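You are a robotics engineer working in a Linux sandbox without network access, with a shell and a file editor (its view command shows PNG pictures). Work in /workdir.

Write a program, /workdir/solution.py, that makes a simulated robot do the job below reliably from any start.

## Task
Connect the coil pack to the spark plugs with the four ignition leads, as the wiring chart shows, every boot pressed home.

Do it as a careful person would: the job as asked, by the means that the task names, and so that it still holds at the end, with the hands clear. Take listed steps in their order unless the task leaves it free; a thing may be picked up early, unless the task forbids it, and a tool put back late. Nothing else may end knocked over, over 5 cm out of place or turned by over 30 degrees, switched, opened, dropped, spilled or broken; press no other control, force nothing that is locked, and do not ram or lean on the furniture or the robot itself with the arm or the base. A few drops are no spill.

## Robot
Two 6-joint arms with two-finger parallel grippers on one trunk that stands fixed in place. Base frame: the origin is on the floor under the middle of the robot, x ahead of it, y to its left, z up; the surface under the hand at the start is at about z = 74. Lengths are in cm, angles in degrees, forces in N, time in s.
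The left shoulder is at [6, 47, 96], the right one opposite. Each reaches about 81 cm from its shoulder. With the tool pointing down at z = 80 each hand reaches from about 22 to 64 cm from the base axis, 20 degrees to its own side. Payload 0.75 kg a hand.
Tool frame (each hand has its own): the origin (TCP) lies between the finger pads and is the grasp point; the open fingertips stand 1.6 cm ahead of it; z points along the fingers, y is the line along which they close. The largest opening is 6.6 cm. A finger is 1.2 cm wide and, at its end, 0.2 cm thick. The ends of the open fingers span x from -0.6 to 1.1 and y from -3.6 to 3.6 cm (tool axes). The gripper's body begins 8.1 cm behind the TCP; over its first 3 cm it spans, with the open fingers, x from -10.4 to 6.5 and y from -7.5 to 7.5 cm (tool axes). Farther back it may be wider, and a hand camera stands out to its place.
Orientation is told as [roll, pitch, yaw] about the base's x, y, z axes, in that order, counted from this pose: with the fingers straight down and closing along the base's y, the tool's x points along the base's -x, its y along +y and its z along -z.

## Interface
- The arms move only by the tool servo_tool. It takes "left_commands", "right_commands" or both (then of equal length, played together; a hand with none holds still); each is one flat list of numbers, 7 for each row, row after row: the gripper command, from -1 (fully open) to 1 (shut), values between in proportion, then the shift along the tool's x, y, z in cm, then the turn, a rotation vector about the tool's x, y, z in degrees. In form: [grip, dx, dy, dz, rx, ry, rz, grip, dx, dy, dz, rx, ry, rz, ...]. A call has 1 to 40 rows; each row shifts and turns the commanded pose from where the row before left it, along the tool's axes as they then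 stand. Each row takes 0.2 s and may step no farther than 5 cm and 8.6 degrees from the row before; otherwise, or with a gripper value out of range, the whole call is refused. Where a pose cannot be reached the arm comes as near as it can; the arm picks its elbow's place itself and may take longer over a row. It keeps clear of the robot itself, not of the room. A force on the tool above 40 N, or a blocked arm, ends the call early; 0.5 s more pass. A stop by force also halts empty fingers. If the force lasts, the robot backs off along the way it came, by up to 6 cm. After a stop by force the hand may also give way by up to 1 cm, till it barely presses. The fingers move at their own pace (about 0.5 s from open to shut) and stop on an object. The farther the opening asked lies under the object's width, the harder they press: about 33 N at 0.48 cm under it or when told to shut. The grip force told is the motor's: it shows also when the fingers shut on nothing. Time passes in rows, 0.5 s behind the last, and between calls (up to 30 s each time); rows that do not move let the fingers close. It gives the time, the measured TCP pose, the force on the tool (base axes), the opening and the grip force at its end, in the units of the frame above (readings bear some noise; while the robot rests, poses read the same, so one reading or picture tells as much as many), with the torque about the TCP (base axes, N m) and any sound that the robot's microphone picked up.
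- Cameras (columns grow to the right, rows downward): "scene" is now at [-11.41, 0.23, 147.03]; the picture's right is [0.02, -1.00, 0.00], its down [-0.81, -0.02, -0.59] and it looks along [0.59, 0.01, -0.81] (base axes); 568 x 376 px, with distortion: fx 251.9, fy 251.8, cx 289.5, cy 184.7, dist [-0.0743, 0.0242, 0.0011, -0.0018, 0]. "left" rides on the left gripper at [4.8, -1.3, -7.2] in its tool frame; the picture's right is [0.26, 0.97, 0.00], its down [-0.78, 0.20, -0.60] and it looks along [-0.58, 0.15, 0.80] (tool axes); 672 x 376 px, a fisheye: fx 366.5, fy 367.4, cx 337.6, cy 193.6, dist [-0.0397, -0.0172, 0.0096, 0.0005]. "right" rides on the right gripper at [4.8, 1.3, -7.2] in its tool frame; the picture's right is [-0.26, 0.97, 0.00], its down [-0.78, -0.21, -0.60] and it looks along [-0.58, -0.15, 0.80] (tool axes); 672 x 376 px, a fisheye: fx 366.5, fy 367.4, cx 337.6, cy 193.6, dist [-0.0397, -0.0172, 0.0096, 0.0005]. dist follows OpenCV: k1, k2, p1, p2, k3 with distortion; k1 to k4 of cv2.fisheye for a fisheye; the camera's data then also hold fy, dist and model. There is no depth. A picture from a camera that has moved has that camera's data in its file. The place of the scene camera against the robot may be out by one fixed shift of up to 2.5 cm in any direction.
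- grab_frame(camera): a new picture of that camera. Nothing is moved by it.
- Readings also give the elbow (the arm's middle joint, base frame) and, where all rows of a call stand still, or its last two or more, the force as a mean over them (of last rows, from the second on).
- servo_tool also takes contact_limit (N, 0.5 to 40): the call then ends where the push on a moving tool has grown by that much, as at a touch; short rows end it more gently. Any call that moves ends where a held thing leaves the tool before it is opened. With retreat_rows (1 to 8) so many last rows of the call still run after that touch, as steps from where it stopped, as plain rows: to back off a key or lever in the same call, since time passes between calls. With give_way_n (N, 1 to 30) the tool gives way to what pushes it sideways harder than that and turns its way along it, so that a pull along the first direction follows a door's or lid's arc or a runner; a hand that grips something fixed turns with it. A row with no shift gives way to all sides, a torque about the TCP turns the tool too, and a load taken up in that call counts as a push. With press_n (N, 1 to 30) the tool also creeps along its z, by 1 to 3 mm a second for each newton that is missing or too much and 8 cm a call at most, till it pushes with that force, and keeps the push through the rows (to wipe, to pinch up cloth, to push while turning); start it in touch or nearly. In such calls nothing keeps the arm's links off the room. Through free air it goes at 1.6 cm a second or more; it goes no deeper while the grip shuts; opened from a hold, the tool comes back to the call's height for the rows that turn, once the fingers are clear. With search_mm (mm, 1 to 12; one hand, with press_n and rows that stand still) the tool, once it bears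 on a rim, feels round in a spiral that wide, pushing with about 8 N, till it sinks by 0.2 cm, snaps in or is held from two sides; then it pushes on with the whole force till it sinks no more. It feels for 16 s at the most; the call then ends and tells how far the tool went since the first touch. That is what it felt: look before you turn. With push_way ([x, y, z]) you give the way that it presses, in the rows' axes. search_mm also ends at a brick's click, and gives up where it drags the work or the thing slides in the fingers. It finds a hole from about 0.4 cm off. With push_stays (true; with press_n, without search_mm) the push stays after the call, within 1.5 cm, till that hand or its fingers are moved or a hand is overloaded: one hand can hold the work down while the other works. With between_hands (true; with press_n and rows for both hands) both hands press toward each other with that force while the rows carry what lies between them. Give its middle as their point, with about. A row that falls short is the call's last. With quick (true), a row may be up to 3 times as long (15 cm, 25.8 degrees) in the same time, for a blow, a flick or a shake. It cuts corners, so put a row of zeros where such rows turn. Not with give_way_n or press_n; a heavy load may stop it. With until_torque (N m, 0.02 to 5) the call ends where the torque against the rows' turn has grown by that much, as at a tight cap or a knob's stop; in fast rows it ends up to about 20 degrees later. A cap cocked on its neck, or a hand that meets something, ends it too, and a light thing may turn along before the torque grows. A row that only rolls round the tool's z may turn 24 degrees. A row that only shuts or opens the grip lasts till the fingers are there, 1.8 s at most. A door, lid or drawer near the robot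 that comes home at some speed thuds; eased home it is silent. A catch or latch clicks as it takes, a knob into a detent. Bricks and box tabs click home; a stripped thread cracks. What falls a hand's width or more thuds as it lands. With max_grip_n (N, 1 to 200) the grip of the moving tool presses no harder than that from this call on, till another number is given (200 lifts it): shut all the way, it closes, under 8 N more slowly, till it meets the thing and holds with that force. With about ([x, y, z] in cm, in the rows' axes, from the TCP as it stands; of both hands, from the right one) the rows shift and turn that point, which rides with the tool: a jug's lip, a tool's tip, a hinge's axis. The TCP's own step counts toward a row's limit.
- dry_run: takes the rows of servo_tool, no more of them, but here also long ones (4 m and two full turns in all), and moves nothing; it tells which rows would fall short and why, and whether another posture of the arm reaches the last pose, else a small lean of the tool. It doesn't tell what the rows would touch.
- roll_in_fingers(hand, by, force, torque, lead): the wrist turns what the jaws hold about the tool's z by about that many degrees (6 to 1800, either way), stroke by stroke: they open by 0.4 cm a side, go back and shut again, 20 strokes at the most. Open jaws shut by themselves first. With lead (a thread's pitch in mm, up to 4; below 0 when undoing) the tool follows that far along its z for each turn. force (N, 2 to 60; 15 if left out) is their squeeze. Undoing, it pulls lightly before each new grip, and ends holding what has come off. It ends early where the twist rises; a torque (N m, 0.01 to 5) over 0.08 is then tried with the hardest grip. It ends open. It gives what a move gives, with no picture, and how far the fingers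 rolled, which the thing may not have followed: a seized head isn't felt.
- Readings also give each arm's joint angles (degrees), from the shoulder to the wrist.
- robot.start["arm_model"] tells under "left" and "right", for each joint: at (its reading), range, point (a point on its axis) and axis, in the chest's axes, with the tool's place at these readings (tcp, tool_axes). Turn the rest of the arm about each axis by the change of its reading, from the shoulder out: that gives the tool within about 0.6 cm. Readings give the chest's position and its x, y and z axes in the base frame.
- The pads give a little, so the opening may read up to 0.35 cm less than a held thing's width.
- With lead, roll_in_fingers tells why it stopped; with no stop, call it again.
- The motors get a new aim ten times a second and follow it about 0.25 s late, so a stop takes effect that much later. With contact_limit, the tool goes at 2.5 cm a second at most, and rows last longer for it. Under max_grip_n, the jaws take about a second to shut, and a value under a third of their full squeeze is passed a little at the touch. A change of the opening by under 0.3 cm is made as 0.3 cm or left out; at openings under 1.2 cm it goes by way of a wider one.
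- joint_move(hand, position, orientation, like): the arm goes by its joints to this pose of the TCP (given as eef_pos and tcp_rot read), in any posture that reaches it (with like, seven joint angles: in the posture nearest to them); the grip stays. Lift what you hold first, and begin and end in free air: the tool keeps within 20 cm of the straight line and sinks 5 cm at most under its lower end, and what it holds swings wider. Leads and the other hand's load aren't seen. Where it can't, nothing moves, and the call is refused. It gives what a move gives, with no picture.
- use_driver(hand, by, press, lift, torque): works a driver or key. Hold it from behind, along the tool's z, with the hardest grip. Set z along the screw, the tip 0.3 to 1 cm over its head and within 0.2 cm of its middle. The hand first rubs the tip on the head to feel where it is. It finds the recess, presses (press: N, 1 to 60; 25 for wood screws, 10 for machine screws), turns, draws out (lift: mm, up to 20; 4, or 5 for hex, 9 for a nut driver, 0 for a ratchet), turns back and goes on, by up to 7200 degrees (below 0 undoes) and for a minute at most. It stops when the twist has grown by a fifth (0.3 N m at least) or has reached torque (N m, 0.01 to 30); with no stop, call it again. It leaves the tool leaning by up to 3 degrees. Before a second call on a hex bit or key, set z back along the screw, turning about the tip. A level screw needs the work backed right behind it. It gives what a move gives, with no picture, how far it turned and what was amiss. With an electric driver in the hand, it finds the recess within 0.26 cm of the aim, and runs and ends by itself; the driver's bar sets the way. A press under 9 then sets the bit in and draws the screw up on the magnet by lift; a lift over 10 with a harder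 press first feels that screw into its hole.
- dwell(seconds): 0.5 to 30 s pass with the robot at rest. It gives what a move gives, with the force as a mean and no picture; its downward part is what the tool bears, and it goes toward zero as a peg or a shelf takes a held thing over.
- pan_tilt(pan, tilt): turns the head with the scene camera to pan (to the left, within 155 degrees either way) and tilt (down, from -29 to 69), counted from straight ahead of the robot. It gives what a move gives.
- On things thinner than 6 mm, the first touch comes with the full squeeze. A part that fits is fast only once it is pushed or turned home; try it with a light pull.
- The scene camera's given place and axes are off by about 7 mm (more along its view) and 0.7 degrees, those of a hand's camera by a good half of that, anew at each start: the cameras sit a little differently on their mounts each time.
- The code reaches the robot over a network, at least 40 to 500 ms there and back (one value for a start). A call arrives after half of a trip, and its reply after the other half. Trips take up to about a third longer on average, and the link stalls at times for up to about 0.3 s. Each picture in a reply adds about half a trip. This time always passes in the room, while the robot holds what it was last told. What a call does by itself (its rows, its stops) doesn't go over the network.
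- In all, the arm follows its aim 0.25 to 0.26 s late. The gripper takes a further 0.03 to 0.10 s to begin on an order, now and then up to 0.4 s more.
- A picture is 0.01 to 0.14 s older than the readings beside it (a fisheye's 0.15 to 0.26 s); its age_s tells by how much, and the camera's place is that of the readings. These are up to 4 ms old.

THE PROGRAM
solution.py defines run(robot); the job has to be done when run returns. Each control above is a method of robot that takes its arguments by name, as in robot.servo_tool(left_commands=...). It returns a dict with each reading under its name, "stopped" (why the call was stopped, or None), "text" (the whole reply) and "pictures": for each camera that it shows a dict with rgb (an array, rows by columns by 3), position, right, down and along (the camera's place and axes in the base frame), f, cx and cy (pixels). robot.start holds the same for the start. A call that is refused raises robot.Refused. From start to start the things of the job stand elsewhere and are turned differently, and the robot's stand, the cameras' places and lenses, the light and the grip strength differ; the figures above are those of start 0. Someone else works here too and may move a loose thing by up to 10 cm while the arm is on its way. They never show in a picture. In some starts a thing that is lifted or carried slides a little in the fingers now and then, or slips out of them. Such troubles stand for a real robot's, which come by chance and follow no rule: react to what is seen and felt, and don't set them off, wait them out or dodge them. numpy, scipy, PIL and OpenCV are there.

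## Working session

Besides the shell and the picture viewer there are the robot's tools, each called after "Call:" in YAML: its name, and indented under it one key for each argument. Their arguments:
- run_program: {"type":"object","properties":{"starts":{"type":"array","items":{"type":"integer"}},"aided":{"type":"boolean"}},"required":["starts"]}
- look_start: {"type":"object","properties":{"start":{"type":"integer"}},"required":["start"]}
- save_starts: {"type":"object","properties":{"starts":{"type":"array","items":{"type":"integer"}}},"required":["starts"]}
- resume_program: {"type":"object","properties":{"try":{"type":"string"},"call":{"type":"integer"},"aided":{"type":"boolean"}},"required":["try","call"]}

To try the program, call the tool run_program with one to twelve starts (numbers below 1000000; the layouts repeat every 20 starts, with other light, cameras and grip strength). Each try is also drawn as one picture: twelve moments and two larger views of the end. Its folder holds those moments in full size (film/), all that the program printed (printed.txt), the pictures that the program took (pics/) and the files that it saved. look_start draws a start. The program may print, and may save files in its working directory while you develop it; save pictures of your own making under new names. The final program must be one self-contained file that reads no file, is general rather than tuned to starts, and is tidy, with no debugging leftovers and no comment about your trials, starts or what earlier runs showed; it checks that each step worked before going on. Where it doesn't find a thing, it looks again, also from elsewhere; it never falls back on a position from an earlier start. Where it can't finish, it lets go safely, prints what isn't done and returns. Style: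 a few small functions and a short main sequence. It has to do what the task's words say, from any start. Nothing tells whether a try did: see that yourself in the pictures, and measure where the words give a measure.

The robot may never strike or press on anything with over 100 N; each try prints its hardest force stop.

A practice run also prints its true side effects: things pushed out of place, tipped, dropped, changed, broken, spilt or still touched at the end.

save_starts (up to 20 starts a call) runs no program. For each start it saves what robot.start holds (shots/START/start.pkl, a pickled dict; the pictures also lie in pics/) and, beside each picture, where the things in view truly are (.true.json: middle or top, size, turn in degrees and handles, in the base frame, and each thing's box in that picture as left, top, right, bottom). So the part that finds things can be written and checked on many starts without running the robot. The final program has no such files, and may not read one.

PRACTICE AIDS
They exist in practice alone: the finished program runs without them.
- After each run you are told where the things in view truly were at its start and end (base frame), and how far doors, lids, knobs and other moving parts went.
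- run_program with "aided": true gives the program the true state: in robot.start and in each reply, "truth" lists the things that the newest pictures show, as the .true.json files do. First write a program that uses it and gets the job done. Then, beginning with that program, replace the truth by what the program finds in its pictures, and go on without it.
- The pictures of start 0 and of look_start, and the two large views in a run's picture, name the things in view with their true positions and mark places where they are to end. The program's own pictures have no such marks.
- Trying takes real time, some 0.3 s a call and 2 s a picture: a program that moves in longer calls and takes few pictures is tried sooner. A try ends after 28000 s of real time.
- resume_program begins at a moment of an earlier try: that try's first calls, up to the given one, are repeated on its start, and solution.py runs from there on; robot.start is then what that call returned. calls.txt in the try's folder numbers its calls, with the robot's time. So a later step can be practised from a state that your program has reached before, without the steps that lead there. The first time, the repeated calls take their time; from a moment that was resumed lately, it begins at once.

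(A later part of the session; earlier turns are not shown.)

View /workdir/tmp/a.png

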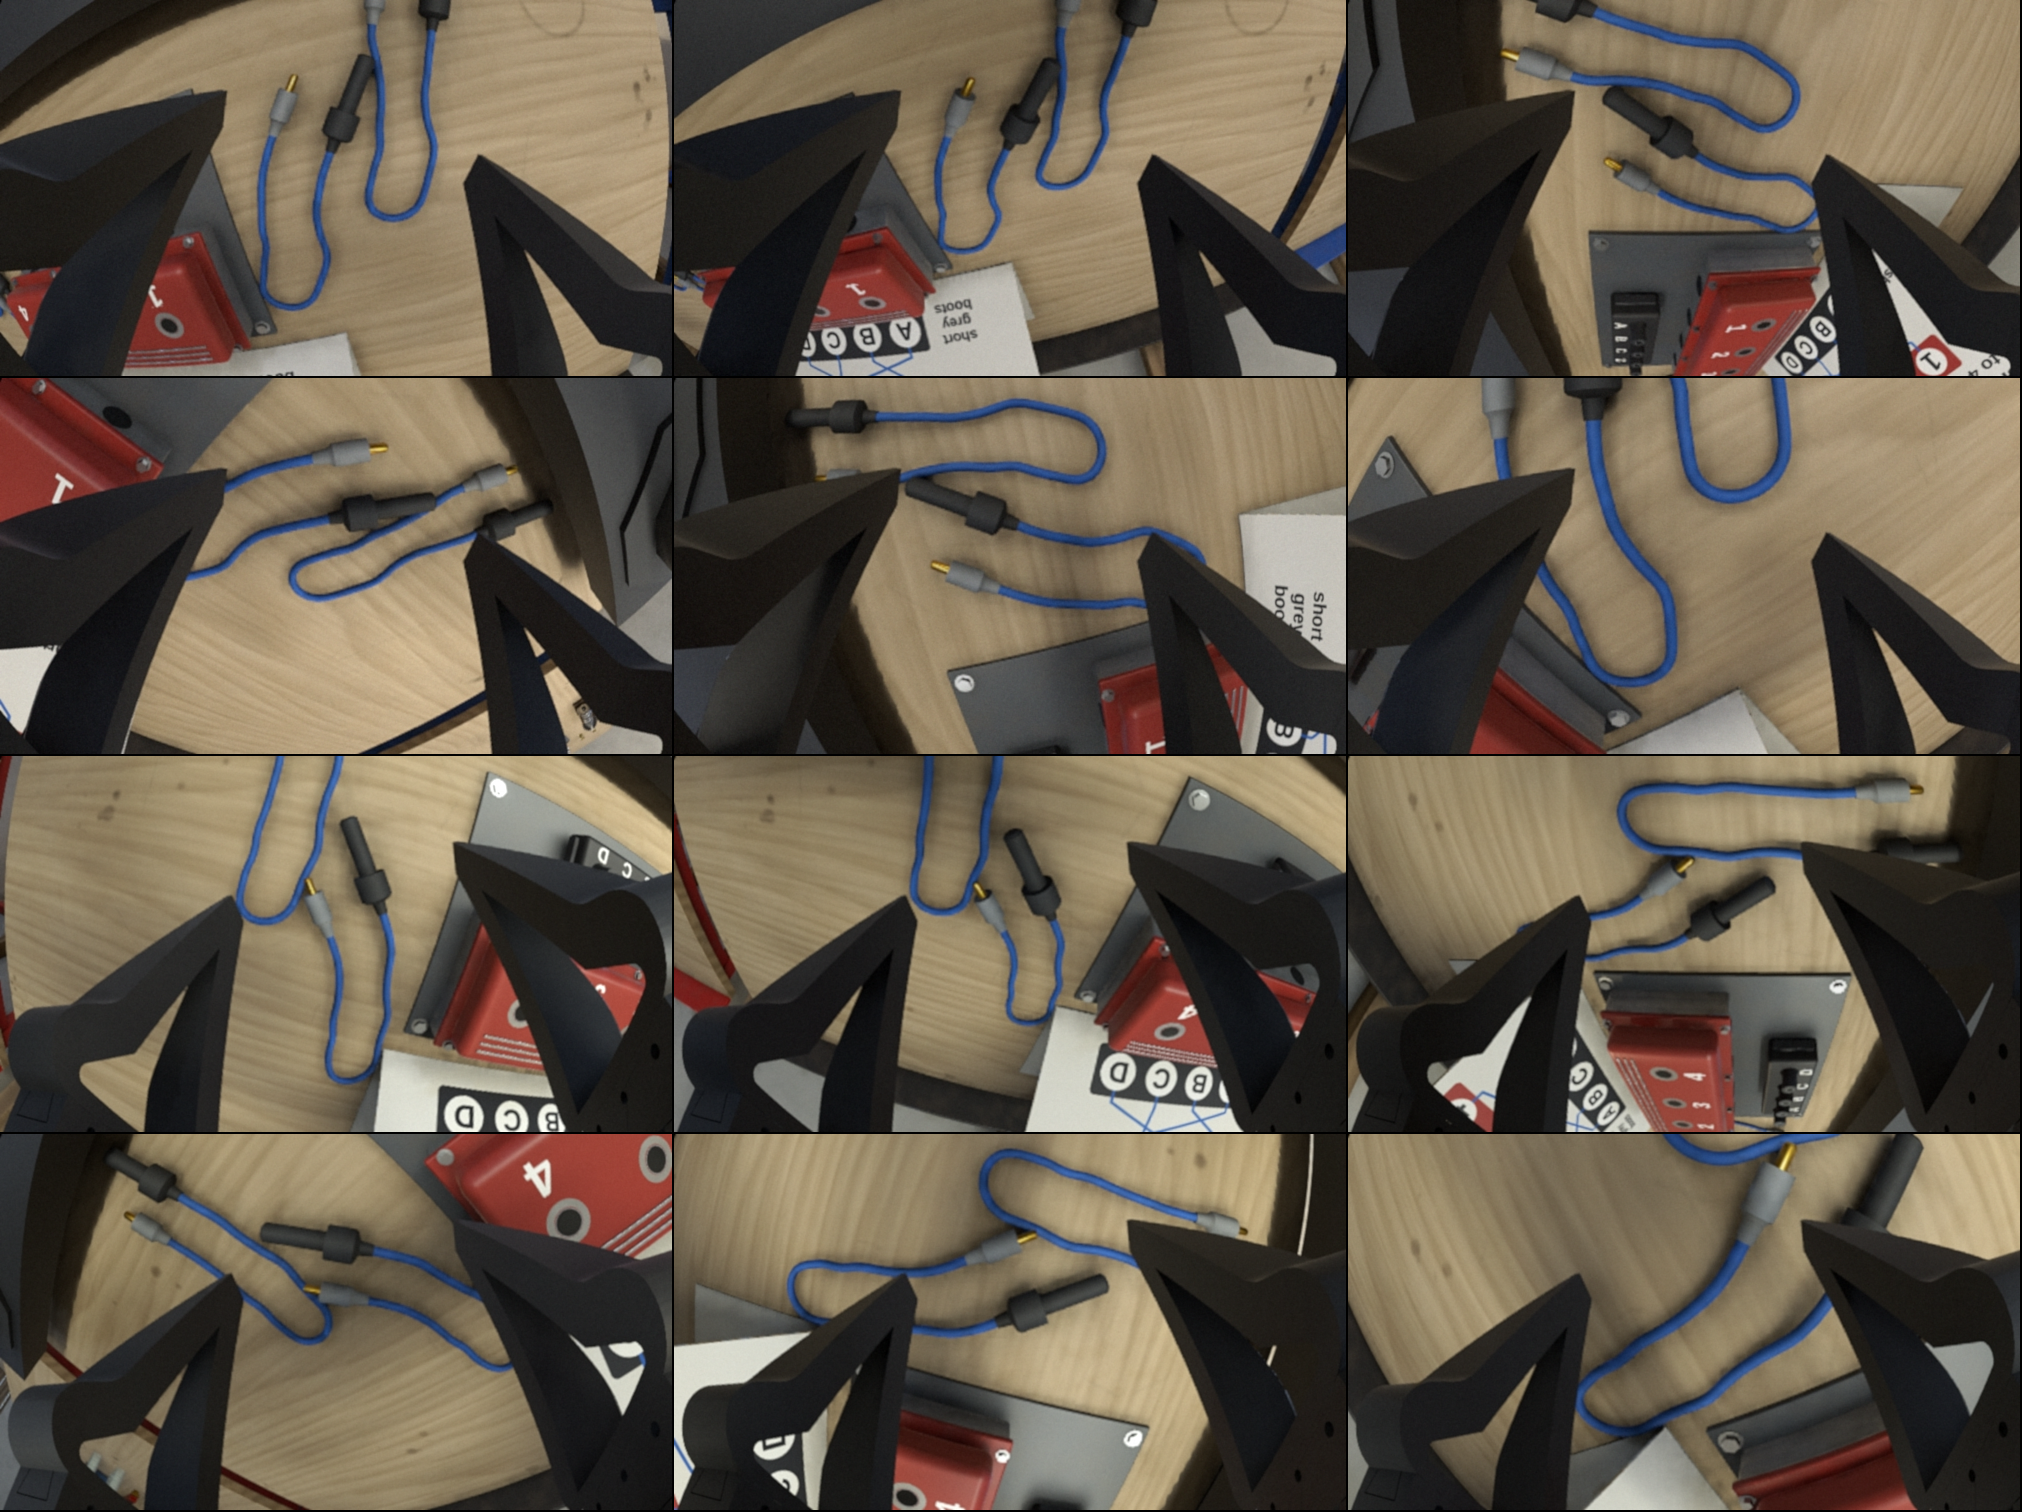

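```bash
cd /workdir; ls; ls src dev tmp runs; wc -l src/* dev/*; cat src/10_geometry.py src/20_engine.py
```

```text
dev
pics
runs
shots
solution.py
src
start0
tmp
dev:
aid.py
base0.py
exp1.py
exp2.py
exp3.py
exp4.py
exp5.py
exp6.py
exp7.py
exp8.py
exp9.py
fake.py
load.py
spy.py

runs:
002_start1
003_start0
004_start0
004_start3
004_start9
005_start0
006_start0
007_start0
008_start0
009_start0
010_start0
011_start0
012_start0
013_start0
014_start0
015_start0
016_start0
016_start11
016_start13
016_start14
016_start15
016_start17
016_start18
016_start19
016_start4
016_start6
016_start8
016_start9

src:
10_geometry.py
20_engine.py
30_arm.py
40_room.py

tmp:
a.png
b.png
ba.pkl
ba0.py
ba1.py
crop.py
fric.py
glyph.py
k.py
kin.py
kin2.py
last.sh
m.py
m0.png
m1.png
m2.png
mont.py
t.py
  152 src/10_geometry.py
  142 src/20_engine.py
  146 src/30_arm.py
  149 src/40_room.py
   55 dev/aid.py
  116 dev/base0.py
   33 dev/exp1.py
   16 dev/exp2.py
   21 dev/exp3.py
   60 dev/exp4.py
   17 dev/exp5.py
   15 dev/exp6.py
   13 dev/exp7.py
   13 dev/exp8.py
   19 dev/exp9.py
   17 dev/fake.py
   34 dev/load.py
   51 dev/spy.py
 1069 total
"""Connects the coil pack to the spark plugs as the wiring chart shows.

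Lengths are in cm, angles in degrees, forces in N. Poses are 4 x 4 matrices in the base frame.
"""
import itertools
from dataclasses import dataclass, field

import cv2
import numpy as np
from numpy.linalg import inv, norm
from scipy.optimize import least_squares, linear_sum_assignment
from scipy.spatial.transform import Rotation

TABLE = 74.0
UP = np.array([0.0, 0.0, 1.0])
TOOL_DOWN = np.diag([-1.0, 1.0, -1.0])


class Trouble(Exception):
    """A step did not work out."""


# ---------------------------------------------------------------- geometry

def unit(v):
    return np.asarray(v, float) / (norm(v, axis=-1, keepdims=True) + 1e-12)


def spin(axis, angle):
    """The rotation about the x, y or z axis (0, 1, 2)."""
    c, s = np.cos(np.radians(angle)), np.sin(np.radians(angle))
    i, j = (axis + 1) % 3, (axis + 2) % 3
    R = np.eye(3)
    R[i, i], R[j, j], R[j, i], R[i, j] = c, c, s, -s
    return R


def turn(vector):
    return cv2.Rodrigues(np.radians(np.asarray(vector, float)))[0]


def turn_of(R):
    return Rotation.from_matrix(R).as_rotvec(degrees=True)


def pose(R, p):
    T = np.eye(4)
    T[:3, :3], T[:3, 3] = R, p
    return T


def nudge(d):
    """The pose made of a rotation vector and a shift."""
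    return pose(turn(d[:3]), d[3:6])


def gap(A, B):
    """The rotation vector and shift that lead from pose A to pose B, in A's axes."""
    D = inv(A) @ B
    return np.r_[turn_of(D[:3, :3]), D[:3, 3]]


def shifted(T, by):
    return pose(T[:3, :3], T[:3, 3] + by)


def apply(T, points):
    return np.asarray(points, float) @ T[:3, :3].T + T[:3, 3]


def between(A, B, step):
    """Evenly spaced poses on the straight way from A to B, without A."""
    d = gap(A, B)
    n = int(max(1, np.ceil(norm(d[3:]) / step), np.ceil(norm(d[:3]) / 6)))
    return [A @ nudge(d * k / n) for k in range(1, n + 1)]


def grid(*axes):
    return np.array(list(itertools.product(*axes)), float)


# ---------------------------------------------------------------- cameras

class View:
    """A picture together with the lens and the pose of the camera that took it."""

    def __init__(self, picture):
        self.rgb = picture["rgb"].astype(np.float32)
        self.size = np.array(self.rgb.shape[1::-1])
        self.fisheye = picture["model"] == "fisheye"
        self.k = picture["dist"]
        self.focal = np.array([picture["f"], picture["fy"]])
        self.centre = np.array([picture["cx"], picture["cy"]])
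        u, _, v = np.linalg.svd(np.column_stack([picture[a] for a in ("right", "down", "along")]))
        self.T = pose(u @ v, picture["position"])
        self.hidden = np.zeros(self.rgb.shape[:2], np.uint8)

    @property
    def eye(self):
        return self.T[:3, 3]

    def distort(self, xy):
        k, r2 = self.k, (xy ** 2).sum(-1, keepdims=True)
        if self.fisheye:
            return xy * (1 + r2 * (k[0] + r2 * (k[1] + r2 * (k[2] + r2 * k[3]))))
        p = np.array([k[3], k[2]])
        return xy * (1 + r2 * (k[0] + r2 * (k[1] + r2 * k[4])) + 2 * (xy @ p)[..., None]) + r2 * p

    def pixels(self, points, T=None):
        T = self.T if T is None else T
        P = (np.asarray(points, float) - T[:3, 3]) @ T[:3, :3]
        xy, z = P[..., :2], P[..., 2:]
        xy = unit(xy) * np.arctan2(norm(xy, axis=-1, keepdims=True), z) if self.fisheye else xy / np.maximum(z, 1)
        return self.distort(xy) * self.focal + self.centre

    def rays(self, pixels):
        seen = (np.asarray(pixels, float) - self.centre) / self.focal
        xy = seen.copy()
        for _ in range(6):
            xy += seen - self.distort(xy)
        r = norm(xy, axis=-1, keepdims=True)
        v = [unit(xy) * np.sin(r), np.cos(r)] if self.fisheye else [xy, np.ones_like(r)]
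        return unit(np.concatenate(v, -1)) @ self.T[:3, :3].T

    def on_plane(self, pixels, point, normal=UP):
        v = self.rays(pixels)
        return self.eye + v * (((point - self.eye) @ normal) / (v @ normal))[..., None]

    def shows(self, pixels):
        """Whether these pixels lie in the picture and clear of the hands."""
        inside = ((pixels > 1) & (pixels < self.size - 2)).all(-1)
        return inside & (sample(self.hidden, pixels) == 0)


def sample(image, pixels):
    """The image's values at fractional pixels."""
    px = np.asarray(pixels, np.float32)
    flat = np.resize(px.reshape(-1, 2), (px.size // 2048 + 1, 1024, 2))
    values = cv2.remap(image, flat, None, cv2.INTER_LINEAR, borderMode=cv2.BORDER_REPLICATE)
    return values.reshape(-1, *image.shape[2:])[:px.size // 2].reshape(px.shape[:-1] + image.shape[2:])


def peak(scores):
    """The best place in a map of scores, as an offset from its middle, and the score there."""
    y, x = np.unravel_index(scores.argmax(), scores.shape)
    if not (0 < x < scores.shape[1] - 1 and 0 < y < scores.shape[0] - 1):
        return np.zeros(2), 0.0
    w = scores[y - 1:y + 2, x - 1:x + 2].astype(float)
    mixed = (w[2, 2] + w[0, 0] - w[0, 2] - w[2, 0]) / 4
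    H = [[w[1, 2] + w[1, 0] - 2 * w[1, 1] - 1e-9, mixed], [mixed, w[2, 1] + w[0, 1] - 2 * w[1, 1] - 1e-9]]
    fine = -np.linalg.solve(H, [(w[1, 2] - w[1, 0]) / 2, (w[2, 1] - w[0, 1]) / 2])
    return np.array([x, y]) + np.clip(fine, -1, 1) - (np.array(scores.shape[::-1]) - 1) / 2, w[1, 1]


# ---------------------------------------------------------------- the engine and its landmarks
# Engine frame: on the table under the middle of the plug wells, x away from the coil pack, y along the row.

WELLS = {name: np.array([0.0, 7.0 * (1.5 - i), 7.5]) for i, name in enumerate("1234")}
TOWERS = {name: np.array([-12.5, 3.6 * (1.5 - i), 6.16]) for i, name in enumerate("ABCD")}
STROKES = {
    "1": [[-46, 59, 8, 86, 5, -81], [-46, -82, 55, -82]],
    "2": [[-48, 54, -23, 83, 37, 76, 47, 27, -45, -61, -54, -82, 52, -83]],
    "3": [[-50, 61, 14, 89, 51, 40, -4, 0, 48, -23, 42, -74, -18, -85, -52, -56]],
    "4": [[33, -85, 29, 92, -66, -41, 61, -45]],
    "A": [[-49, -56, 0, 63, 50, -56], [-37, -21, 38, -20]],
    "B": [[26, 0, 42, 39, 19, 55, -43, 55, -43, -55, 32, -53, 51, -28, 28, 4, -46, 3]],
    "C": [[47, 39, 12, 60, -34, 48, -50, 0, -32, -48, 17, -58, 49, -35]],
    "D": [[41, -34, 43, 32, 14, 54, -43, 55, -43, -55, 19, -52, 48, -18, 49, 17, 41, -34]],
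}


def glyph(name, width):
    """A label as an image of 100 px a cm."""
    image = np.zeros((401, 401), np.uint8)
    lines = [np.reshape(s, (-1, 2)) * [1, -1] + 200 for s in STROKES[name]]
    return cv2.polylines(image, lines, False, 255, width).astype(np.float32)


def rings(*bands):
    """Concentric discs (radius, brightness), from the largest on, as an image of 100 px a cm."""
    image = np.zeros((401, 401), np.float32)
    for radius, value in bands:
        cv2.circle(image, (200, 200), round(radius * 100), value, -1)
    return image


@dataclass(eq=False)
class Mark:
    """A flat landmark in the engine frame."""
    name: str
    point: np.ndarray
    image: np.ndarray
    half: float
    up: tuple = (1.0, 0.0, 0.0)


MARKS = (
    [Mark("well " + n, p, rings((3, 53), (1.37, 127), (0.77, 29)), 1.6) for n, p in WELLS.items()]
    + [Mark("tower " + n, p, rings((3, 57), (0.51, 125), (0.37, 29)), 0.62) for n, p in TOWERS.items()]
    + [Mark("digit " + n, p + [-3, 0, 0], glyph(n, 36), 1.35) for n, p in WELLS.items()]
    + [Mark("letter " + n, p + [-1.9, 0, -2.21], glyph(n, 25), 0.88) for n, p in TOWERS.items()]
    + [Mark("port " + n, p + [-6, 0, -5.48], rings((3, 75), (1.18, 21)), 1.3, (0, 0, 1)) for n, p in WELLS.items()]
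)


def mark_scores(view, E, mark, reach):
    """Where the mark should show, and how well it fits at each shift of up to reach pixels from there."""
    right, up, point = E[:3, :3] @ [0, -1, 0], E[:3, :3] @ mark.up, apply(E, mark.point)
    normal, distance = np.cross(right, up), norm(view.eye - point)
    middle = view.pixels(point)
    corners = view.pixels(point + mark.half * grid((-1, 1), (-1, 1)) @ [right, up])
    low, high = np.floor(corners.min(0)).astype(int), np.ceil(corners.max(0)).astype(int) + 1
    if (view.eye - point) @ normal < 0.25 * distance or (low < -reach).any() or (high > view.size + reach).any():
        return None
    px = np.stack(np.meshgrid(*map(np.arange, low, high)), -1)
    uv = (view.on_plane(px, point, normal) - point) @ np.column_stack([right, -up])
    mask = (np.abs(uv).max(-1) < mark.half) & (norm(uv, axis=-1) < 1.15 * mark.half)
    smooth = cv2.GaussianBlur(mark.image, (0, 0), 50 * distance / view.focal[0])
    template = cv2.GaussianBlur(sample(smooth, uv * 100 + 200), (0, 0), 0.7)
    green = cv2.copyMakeBorder(view.rgb[..., 1], *[2 * reach] * 4, cv2.BORDER_CONSTANT, value=40)
    window = green[low[1] + reach:high[1] + 3 * reach, low[0] + reach:high[0] + 3 * reach]
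    scores = cv2.matchTemplate(window, template, cv2.TM_CCOEFF_NORMED, mask=mask.astype(np.float32))
    return middle, np.where(np.abs(scores) < 1.001, scores, 0)


def match_near(view, E, reach):
    """The marks that show within reach pixels of their expected places."""
    found = {}
    for mark in MARKS:
        result = mark_scores(view, E, mark, reach)
        if result:
            offset, score = peak(result[1])
            if score > 0.85 and view.shows(result[0] + offset):
                found[mark] = result[0] + offset
    return found


def match_wide(view, E, reach=90):
    """The labels and wells, found by the turn and shift of the picture that most of them agree on."""
    hits = []
    for mark in MARKS:
        result = mark.name.startswith(("well", "digit", "letter")) and mark_scores(view, E, mark, reach)
        if result:
            middle, scores = result
            for y, x in np.argwhere((scores == cv2.dilate(scores, np.ones((15, 15)))) & (scores > 0.7)):
                hits.append((mark, complex(*middle), complex(*(middle + [x - reach, y - reach])), scores[y, x]))
    hits = sorted(hits, key=lambda h: -h[3])[:60]
    best = {}
    for a, b in itertools.combinations(hits, 2):
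        scale = (a[2] - b[2]) / (a[1] - b[1]) if abs(a[1] - b[1]) > 40 else 0
        if abs(scale - 1) < 0.25:
            agreed = {h[0]: h for h in hits[::-1] if abs(a[2] + scale * (h[1] - a[1]) - h[2]) < 9}
            best = max(best, agreed, key=lambda d: sum(h[3] ** 2 for h in d.values()))
    return {mark: np.array([h[2].real, h[2].imag]) for mark, h in best.items()}


def fit_camera(view, E, found, degrees, cm):
    """Moves the view's camera to fit the marks, within the given doubt. Returns the fit's Jacobian."""
    points, seen = apply(E, [m.point for m in found]), np.array(list(found.values()))
    doubt = np.repeat([degrees, cm], 3)
    fit = least_squares(lambda d: np.r_[(view.pixels(points, view.T @ nudge(d)) - seen).ravel() / 0.25, d / doubt],
                        np.zeros(6), loss="soft_l1")
    view.T = view.T @ nudge(fit.x)
    return fit.jac


def register(view, E, wide):
    """Sets the view's camera by the engine's marks. Returns the pose's covariance, or None with too few marks."""
    before = view.T
    if wide:
        found = match_wide(view, E)
        if len(found) >= 4:
            fit_camera(view, E, found, 4, 2)
    for reach in (8, 3):
        found = match_near(view, E, reach)
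        if len(found) < 6:
            view.T = before
            return None
        J = fit_camera(view, E, found, 4, 2)
    return inv(J.T @ J)


def spot_engine(view):
    """The rough pose of the engine, from its red cover in a scene picture."""
    r, g, b = view.rgb.transpose(2, 0, 1)
    count, labels = cv2.connectedComponents(((r > 1.8 * g) & (r > 1.8 * b) & (r > 45)).astype(np.uint8))
    covers = []
    for i in range(1, count):
        points = view.on_plane(np.argwhere(labels == i)[:, ::-1], UP * (TABLE + 7.5))
        low, high = np.percentile(points, [2, 98], axis=0)
        middle = (low + high) / 2
        if 25 < middle[0] < 70 and abs(middle[1]) < 30 and 20 < high[1] - low[1] < 36 and 6 < high[0] - low[0] < 20:
            covers.append((len(points), middle[0] + 3.5, middle[1]))
    return pose(np.eye(3), [*max(covers)[1:], TABLE]) if covers else None
```

```bash
cd /workdir; cat src/30_arm.py src/40_room.py
```

```text
# ---------------------------------------------------------------- the arms

FLANGE = np.array([[0.0, 0.0, 1.0], [0.0, 1.0, 0.0], [-1.0, 0.0, 0.0]])
MID_POSTURE = np.array([55.0, 25.0, 80.0, 0.0, 70.0, 20.0])
ERROR_DOUBT = np.r_[1.2, 1.0, 1.2, 3.0, 2.0, 3.0, [0.3] * 6, [0.4] * 3, [0.35] * 3]
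PLAY = np.array([[-0.17, 0.17], [-0.65, 0.05], [-0.15, 0.25]] + [[-0.3, 0.3]] * 3)  # the least lead that moves a joint
WIDEST = 6.6


class Arm:
    """One arm. Its poses and joint angles q are the true ones: readings corrected by the calibration."""

    def __init__(self, robot, side):
        model = robot.start["arm_model"][side]
        points = np.array(model["point"])
        upper = points[3] - points[1]
        self.robot, self.side, self.sign = robot, side, 1 if side == "left" else -1
        self.mirror = np.array([-self.sign, 1, 1, -self.sign, 1, -self.sign])
        self.shoulder = points[1] + robot.start["chest position"]
        self.lengths = norm(upper), norm(points[5] - points[3]), norm(model["tcp"] - points[5])
        self.bend = np.degrees(np.arctan2(norm(upper[:2]), upper[2])) * np.sign(upper[0]) - model["at"][1]
        self.limits = np.delete(model["range"], 2, 0) + np.array([7, -7])
        self.errors = np.zeros(18)  # joint offsets, joint slopes, the camera's turn and shift on its mount
        self.reading = robot.start
        self.aim = self.read_pose()
        self.mount = inv(self.aim) @ View(robot.start["pictures"][side]).T
        self.opening = WIDEST

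    def chain(self, q):
        """The elbow, the wrist and the tool's pose."""
        a = q * self.mirror
        base = spin(2, a[0])
        elbow = self.shoulder + base @ spin(1, a[1] + self.bend - 90)[:, 0] * self.lengths[0]
        fore = base @ spin(1, a[1] + a[2] - 90)
        wrist = elbow + fore[:, 0] * self.lengths[1]
        hand = fore @ spin(0, a[3]) @ spin(1, a[4]) @ spin(0, a[5])
        return elbow, wrist, pose(hand @ FLANGE, wrist + hand[:, 0] * self.lengths[2])

    def tool(self, q):
        return self.chain(q)[2]

    def solve(self, T):
        """The joint angles for a pose, with the elbow up and the wrist bent forward; a stretched arm if too far."""
        upper, fore, hand = self.lengths
        w = T[:3, 3] - T[:3, 2] * hand - self.shoulder
        fold = np.arccos(np.clip((w @ w - upper ** 2 - fore ** 2) / (2 * upper * fore), -1, 1))
        lean = np.arctan2(norm(w[:2]), w[2]) - np.arctan2(fore * np.sin(fold), upper + fore * np.cos(fold))
        swing, lean, fold = np.degrees([np.arctan2(w[1], w[0]), lean, fold])
        M = (spin(2, swing) @ spin(1, lean + fold - 90)).T @ T[:3, :3] @ FLANGE.T
        wrist = np.arctan2(M[1, 0], -M[2, 0]), np.arccos(np.clip(M[0, 0], -1, 1)), np.arctan2(M[0, 1], M[0, 2])
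        return np.r_[swing, lean - self.bend, fold + self.bend, np.degrees(wrist)] * self.mirror

    def ease(self, q):
        """How many degrees the joints are from their limits and from a stretched elbow or wrist."""
        return min((q - self.limits[:, 0]).min(), (self.limits[:, 1] - q).min(), q[2] - 27, q[4] - 12, 150 - q[2])

    def slip(self, q, errors=None):
        """What the true joint angles have beyond their readings."""
        errors = self.errors if errors is None else errors
        return errors[:6] + errors[6:12] * np.radians(q - MID_POSTURE)

    def camera(self, q_read, errors=None):
        errors = self.errors if errors is None else errors
        return self.tool(q_read + self.slip(q_read, errors)) @ self.mount @ nudge(errors[12:])

    @property
    def lens(self):
        """The camera's pose in the tool frame."""
        return self.mount @ nudge(self.errors[12:])

    def read(self, name):
        return self.reading[f"{self.side}_{name}"]

    def read_pose(self):
        R = Rotation.from_euler("xyz", self.read("tcp_rot"), degrees=True).as_matrix()
        return pose(R @ TOOL_DOWN, self.read("eef_pos"))

    @property
    def q(self):
        q = self.solve(self.read_pose())
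        return q + self.slip(q)

    @property
    def T(self):
        return self.tool(self.q)

    def order(self, q):
        """The pose to command for true joint angles."""
        return self.tool(q - self.slip(q - self.slip(q)))

    def send(self, poses, **options):
        """Plays commanded poses, one a row, and tells whether they ran to their end."""
        rows = []
        for B in poses:
            d = gap(self.aim, B)
            n = int(max(1, np.ceil(norm(d[:3]) / 8.4), np.ceil(norm(d[3:]) / 4.8)))
            start = self.aim
            for k in range(1, n + 1):
                step = gap(self.aim, start @ nudge(d * k / n))
                rows.append([1 - 2 * self.opening / WIDEST, *step[3:], *step[:3]])
                self.aim = start @ nudge(d * k / n)
        for i in range(0, len(rows), 40):
            commands = {self.side + "_commands": np.ravel(rows[i:i + 40]).tolist()}
            self.reading = self.robot.servo_tool(**commands, **options)
            if self.reading["stopped"]:
                self.aim = self.read_pose()
                return False
        return True

    def follow(self, path, **options):
        return self.send([self.order(q) for q in path], **options)

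    def line(self, T, step=2.0, **options):
        return self.follow([self.solve(P) for P in between(self.T, T, step)], **options)

    def fingers(self, opening):
        self.opening = opening
        self.send([self.aim] * 2)

    def correct(self, point, goal, R, fine=0.03):
        """One command that takes a point of the tool frame to the goal, with a lead against the joints' friction."""
        q, read, ordered = self.q, self.solve(self.read_pose()), self.solve(self.aim)
        need = self.solve(pose(R, goal - R @ point)) - q
        need[3:] *= np.abs(need[3:]) > 0.4
        need[:3] = 0
        here = apply(self.tool(q + need), point)
        J = np.array([apply(self.tool(q + need + d), point) - here for d in np.eye(6)[:3]]).T
        need[:3] = np.linalg.solve(J, goal - here)
        lead = np.where(need > 0, np.maximum(ordered - read, PLAY[:, 1]), np.minimum(ordered - read, PLAY[:, 0]))
        moves = np.abs(need) * np.r_[norm(J, axis=0), 1, 1, 1] > fine
        return self.send([self.tool(np.where(moves, read + need + lead, ordered))])

    def settle(self, point, goal, R, within=0.08, tries=8):
        """Works a point of the tool frame onto the goal. Returns how far off it stays."""
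        for _ in range(tries):
            if norm(goal - apply(self.T, point)) < within or not self.correct(point, goal, R, within / 2):
                break
        return norm(goal - apply(self.T, point))

    def press(self, force, rows=15):
        """Pushes straight down, giving way sideways. Tells whether something snapped."""
        self.send([self.aim] * rows, press_n=force, push_way=(-UP @ self.aim[:3, :3]).tolist(), give_way_n=1)
        self.aim = self.read_pose()
        return "snap" in str(self.reading.get("heard"))


# ---------------------------------------------------------------- moving about and looking

ENGINE_BOXES = np.array([[[-18, -17.5, -5], [9, 17.5, 0.5]], [[-6.3, -15, 0], [6.3, 15, 7.7]],
                         [[-15.6, -7.7, 0], [-10.2, 7.7, 4]], [[-13.4, -6.3, 0], [-11.6, 6.3, 6.2]]])
HAND_BODY = np.vstack([grid((-2.3, 2.3), np.linspace(-7.7, 7.7, 7), (-7.5, -10)),  # the fingers' rail
                       grid((4.4, 6.5), (-2.2, 2.2), (-7.3, -9.3)),  # the camera
                       grid((-7, -10.4), (-3, 3), (-10, -13.5)),  # the bracket
                       grid((-3.5, 3.5), (-3.5, 3.5), (-14, -17, -20))])
FINGER = np.array([[1.6, -0.5, 1.1, 0.25], [0, -0.9, 1.5, 0.9], [-1.5, -1.4, 1.9, 1.6], [-3, -2, 2.4, 2.3],
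                   [-5.3, -2.7, 3.1, 2.8]])  # sections: z, from x, to x, thickness


def finger_points(opening):
    """Corners of both fingers' sections in the tool frame."""
    return np.array([[x, side * (opening / 2 + out), z] for side in (-1, 1)
                     for z, x0, x1, thick in FINGER for x in (x0, x1) for out in (0, thick)])


def box_distance(points, boxes):
    """Each point's distance from the nearest box, negative inside."""
    outside = np.maximum(boxes[:, 0] - points[:, None], points[:, None] - boxes[:, 1])
    return (norm(np.maximum(outside, 0), axis=-1) + np.minimum(outside.max(-1), 0)).min(1)


class Cell:
    """The robot and what it knows of the room."""

    def __init__(self, robot):
        self.robot = robot
        self.arms = [Arm(robot, "left"), Arm(robot, "right")]
        self.engine = None
        self.sightings = []

    def other(self, arm):
        return self.arms[arm is self.arms[0]]

    def body(self, arm, q):
        """Points on the hand's body and along the forearm."""
        elbow, wrist, T = arm.chain(q)
        return np.vstack([apply(T, HAND_BODY), np.linspace(elbow, wrist, 7) - 4 * UP])

    def room(self, points):
        """Each point's distance from the table, the engine and the chart."""
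        local = apply(inv(self.engine), points)
        chart = np.maximum(0.85 * (8.5 - local[:, 0]) + 0.4 * local[:, 2], np.abs(local[:, 1]) - 36)
        return np.minimum.reduce([local[:, 2], box_distance(local, ENGINE_BOXES), np.maximum(chart, local[:, 2] - 28)])

    def clearance(self, arm, q):
        """How far the arm stays from the room and from the other arm."""
        mine = np.vstack([self.body(arm, q), apply(arm.tool(q), finger_points(arm.opening))])
        other = self.other(arm)
        theirs = np.vstack([self.body(other, other.q), apply(other.T, finger_points(other.opening))])
        return min(self.room(mine).min(), norm(mine[:, None] - theirs, axis=-1).min() - 5)

    def route(self, arm, goal, clear=2.5):
        """A way to the goal, straight or raised, that keeps clear of things."""
        start = arm.q
        floor = min(clear, self.clearance(arm, start) - 0.1, self.clearance(arm, goal) - 0.1)
        ends = arm.tool(start)[:3, 3], arm.tool(goal)[:3, 3]
        t = np.linspace(0, 1, int(np.abs(goal - start).max() / 7 + norm(ends[1] - ends[0]) / 3) + 3)[1:]
        inward = unit((arm.shoulder - (ends[0] + ends[1]) / 2) * [1, 1, 0])
        for rise, back in sorted(itertools.product((0, 4, 8, 14), (0, 5, 10, 18)), key=sum):
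            path = []
            for k in t:
                p = ends[0] + (ends[1] - ends[0]) * k + (rise * UP + back * inward) * np.sin(np.pi * k) ** 0.7
                path.append(arm.solve(pose(arm.tool(start + (goal - start) * k)[:3, :3], p)))
            smooth = np.abs(np.diff([start] + path, axis=0)).max() < 30
            if smooth and all(arm.ease(q) > -4 and self.clearance(arm, q) >= floor for q in path):
                return path
        return None

    def travel(self, arm, goal, **options):
        path = self.route(arm, goal, **options)
        if path is None or not arm.follow(path):
            raise Trouble(f"the {arm.side} arm cannot get to {arm.tool(goal)[:3, 3].round()}")

    def rest(self, arm):
        return arm.solve(pose(spin(2, -20 * arm.sign) @ TOOL_DOWN, [29, 40 * arm.sign, 104]))

    def look(self, arm, wide=False):
        """A picture from a hand; where the engine shows, it places the camera and adds to the calibration."""
        arm.send([arm.aim])
        view = View(self.robot.grab_frame(camera=arm.side)["pictures"][arm.side])
        q_read = arm.solve(view.T @ inv(arm.mount))
        view.T = arm.camera(q_read)
        covariance = register(view, self.engine, wide)
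        if covariance is not None:
            local = inv(self.engine) @ view.T
            weight = np.linalg.cholesky(inv(covariance + np.diag([0.1] * 3 + [0.05] * 3) ** 2)).T
            self.sightings.append((arm, q_read, local, weight))
            self.calibrate()
            view.T = self.engine @ local
        return view

    def calibrate(self):
        """Fits the engine's pose and both arms' errors to all sightings of the engine."""
        def unpack(x):
            return pose(spin(2, x[0]), [x[1], x[2], TABLE]), dict(zip(self.arms, x[3:].reshape(2, -1)))

        def misfit(x):
            E, errors = unpack(x)
            seen = [W @ gap(E @ local, arm.camera(q, errors[arm])) for arm, q, local, W in self.sightings]
            return np.r_[np.ravel(seen), x[3:] / np.tile(ERROR_DOUBT, 2)]

        x = np.r_[turn_of(self.engine[:3, :3])[2], self.engine[:2, 3], self.arms[0].errors, self.arms[1].errors]
        self.engine, errors = unpack(least_squares(misfit, x, loss="soft_l1", f_scale=2, max_nfev=8, x_scale="jac").x)
        for arm in self.arms:
            arm.errors = errors[arm]

    def viewpoints(self, arm, target, azimuth, elevation, distance, roll=0):
        """Reachable postures that look at the target from about there, the nearest to the wish first."""
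        changes = grid((0, -12, 12, -25, 25), (0, -10, 10, -20), (0, 4, 8), (0, -25, 25))
        for d in sorted(changes, key=lambda d: norm(d / [12, 10, 4, 25])):
            R = spin(2, azimuth + d[0]) @ spin(1, elevation + d[1]) @ spin(0, roll + d[3]) @ FLANGE @ spin(2, 90)
            R = R @ spin(2, 15 * arm.sign) @ spin(0, -8)
            sight = spin(2, azimuth + d[0]) @ spin(1, elevation + d[1])[:, 0]
            q = arm.solve(pose(R, target - sight * (distance + d[2])) @ inv(arm.lens))
            if arm.ease(q) > 3 and self.clearance(arm, q) > 5:
                yield q

    def look_at(self, arm, target, *wish, wide=False):
        for q in itertools.islice(self.viewpoints(arm, target, *wish), 6):
            path = self.route(arm, q)
            if path and arm.follow(path):
                return self.look(arm, wide)
        return None


def set_up(cell):
    """Clears the view, finds the engine and calibrates both arms on it."""
    for arm in cell.arms:
        arm.line(arm.tool(cell.rest(arm)), step=3)
    for tilt in (52, 45, 60):
        cell.robot.pan_tilt(pan=0, tilt=tilt)
        cell.engine = spot_engine(View(cell.robot.grab_frame(camera="scene")["pictures"]["scene"]))
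        if cell.engine is not None:
            break
    else:
        raise Trouble("the engine is not in sight")
    for arm in cell.arms:
        for azimuth, elevation, roll in ((25, 55, 0), (55, 35, 0), (60, 65, 70), (90, 60, 30), (-10, 40, 0),
                                         (0, 70, -60), (30, 28, -30)):
            target = apply(cell.engine, [-7, 0, 5])
            cell.look_at(arm, target, -azimuth * arm.sign, elevation, 28, -roll * arm.sign, wide=True)
        cell.travel(arm, cell.rest(arm))
        if sum(s[0] is arm for s in cell.sightings) < 4:
            raise Trouble(f"the {arm.side} hand's camera does not find the engine")
```

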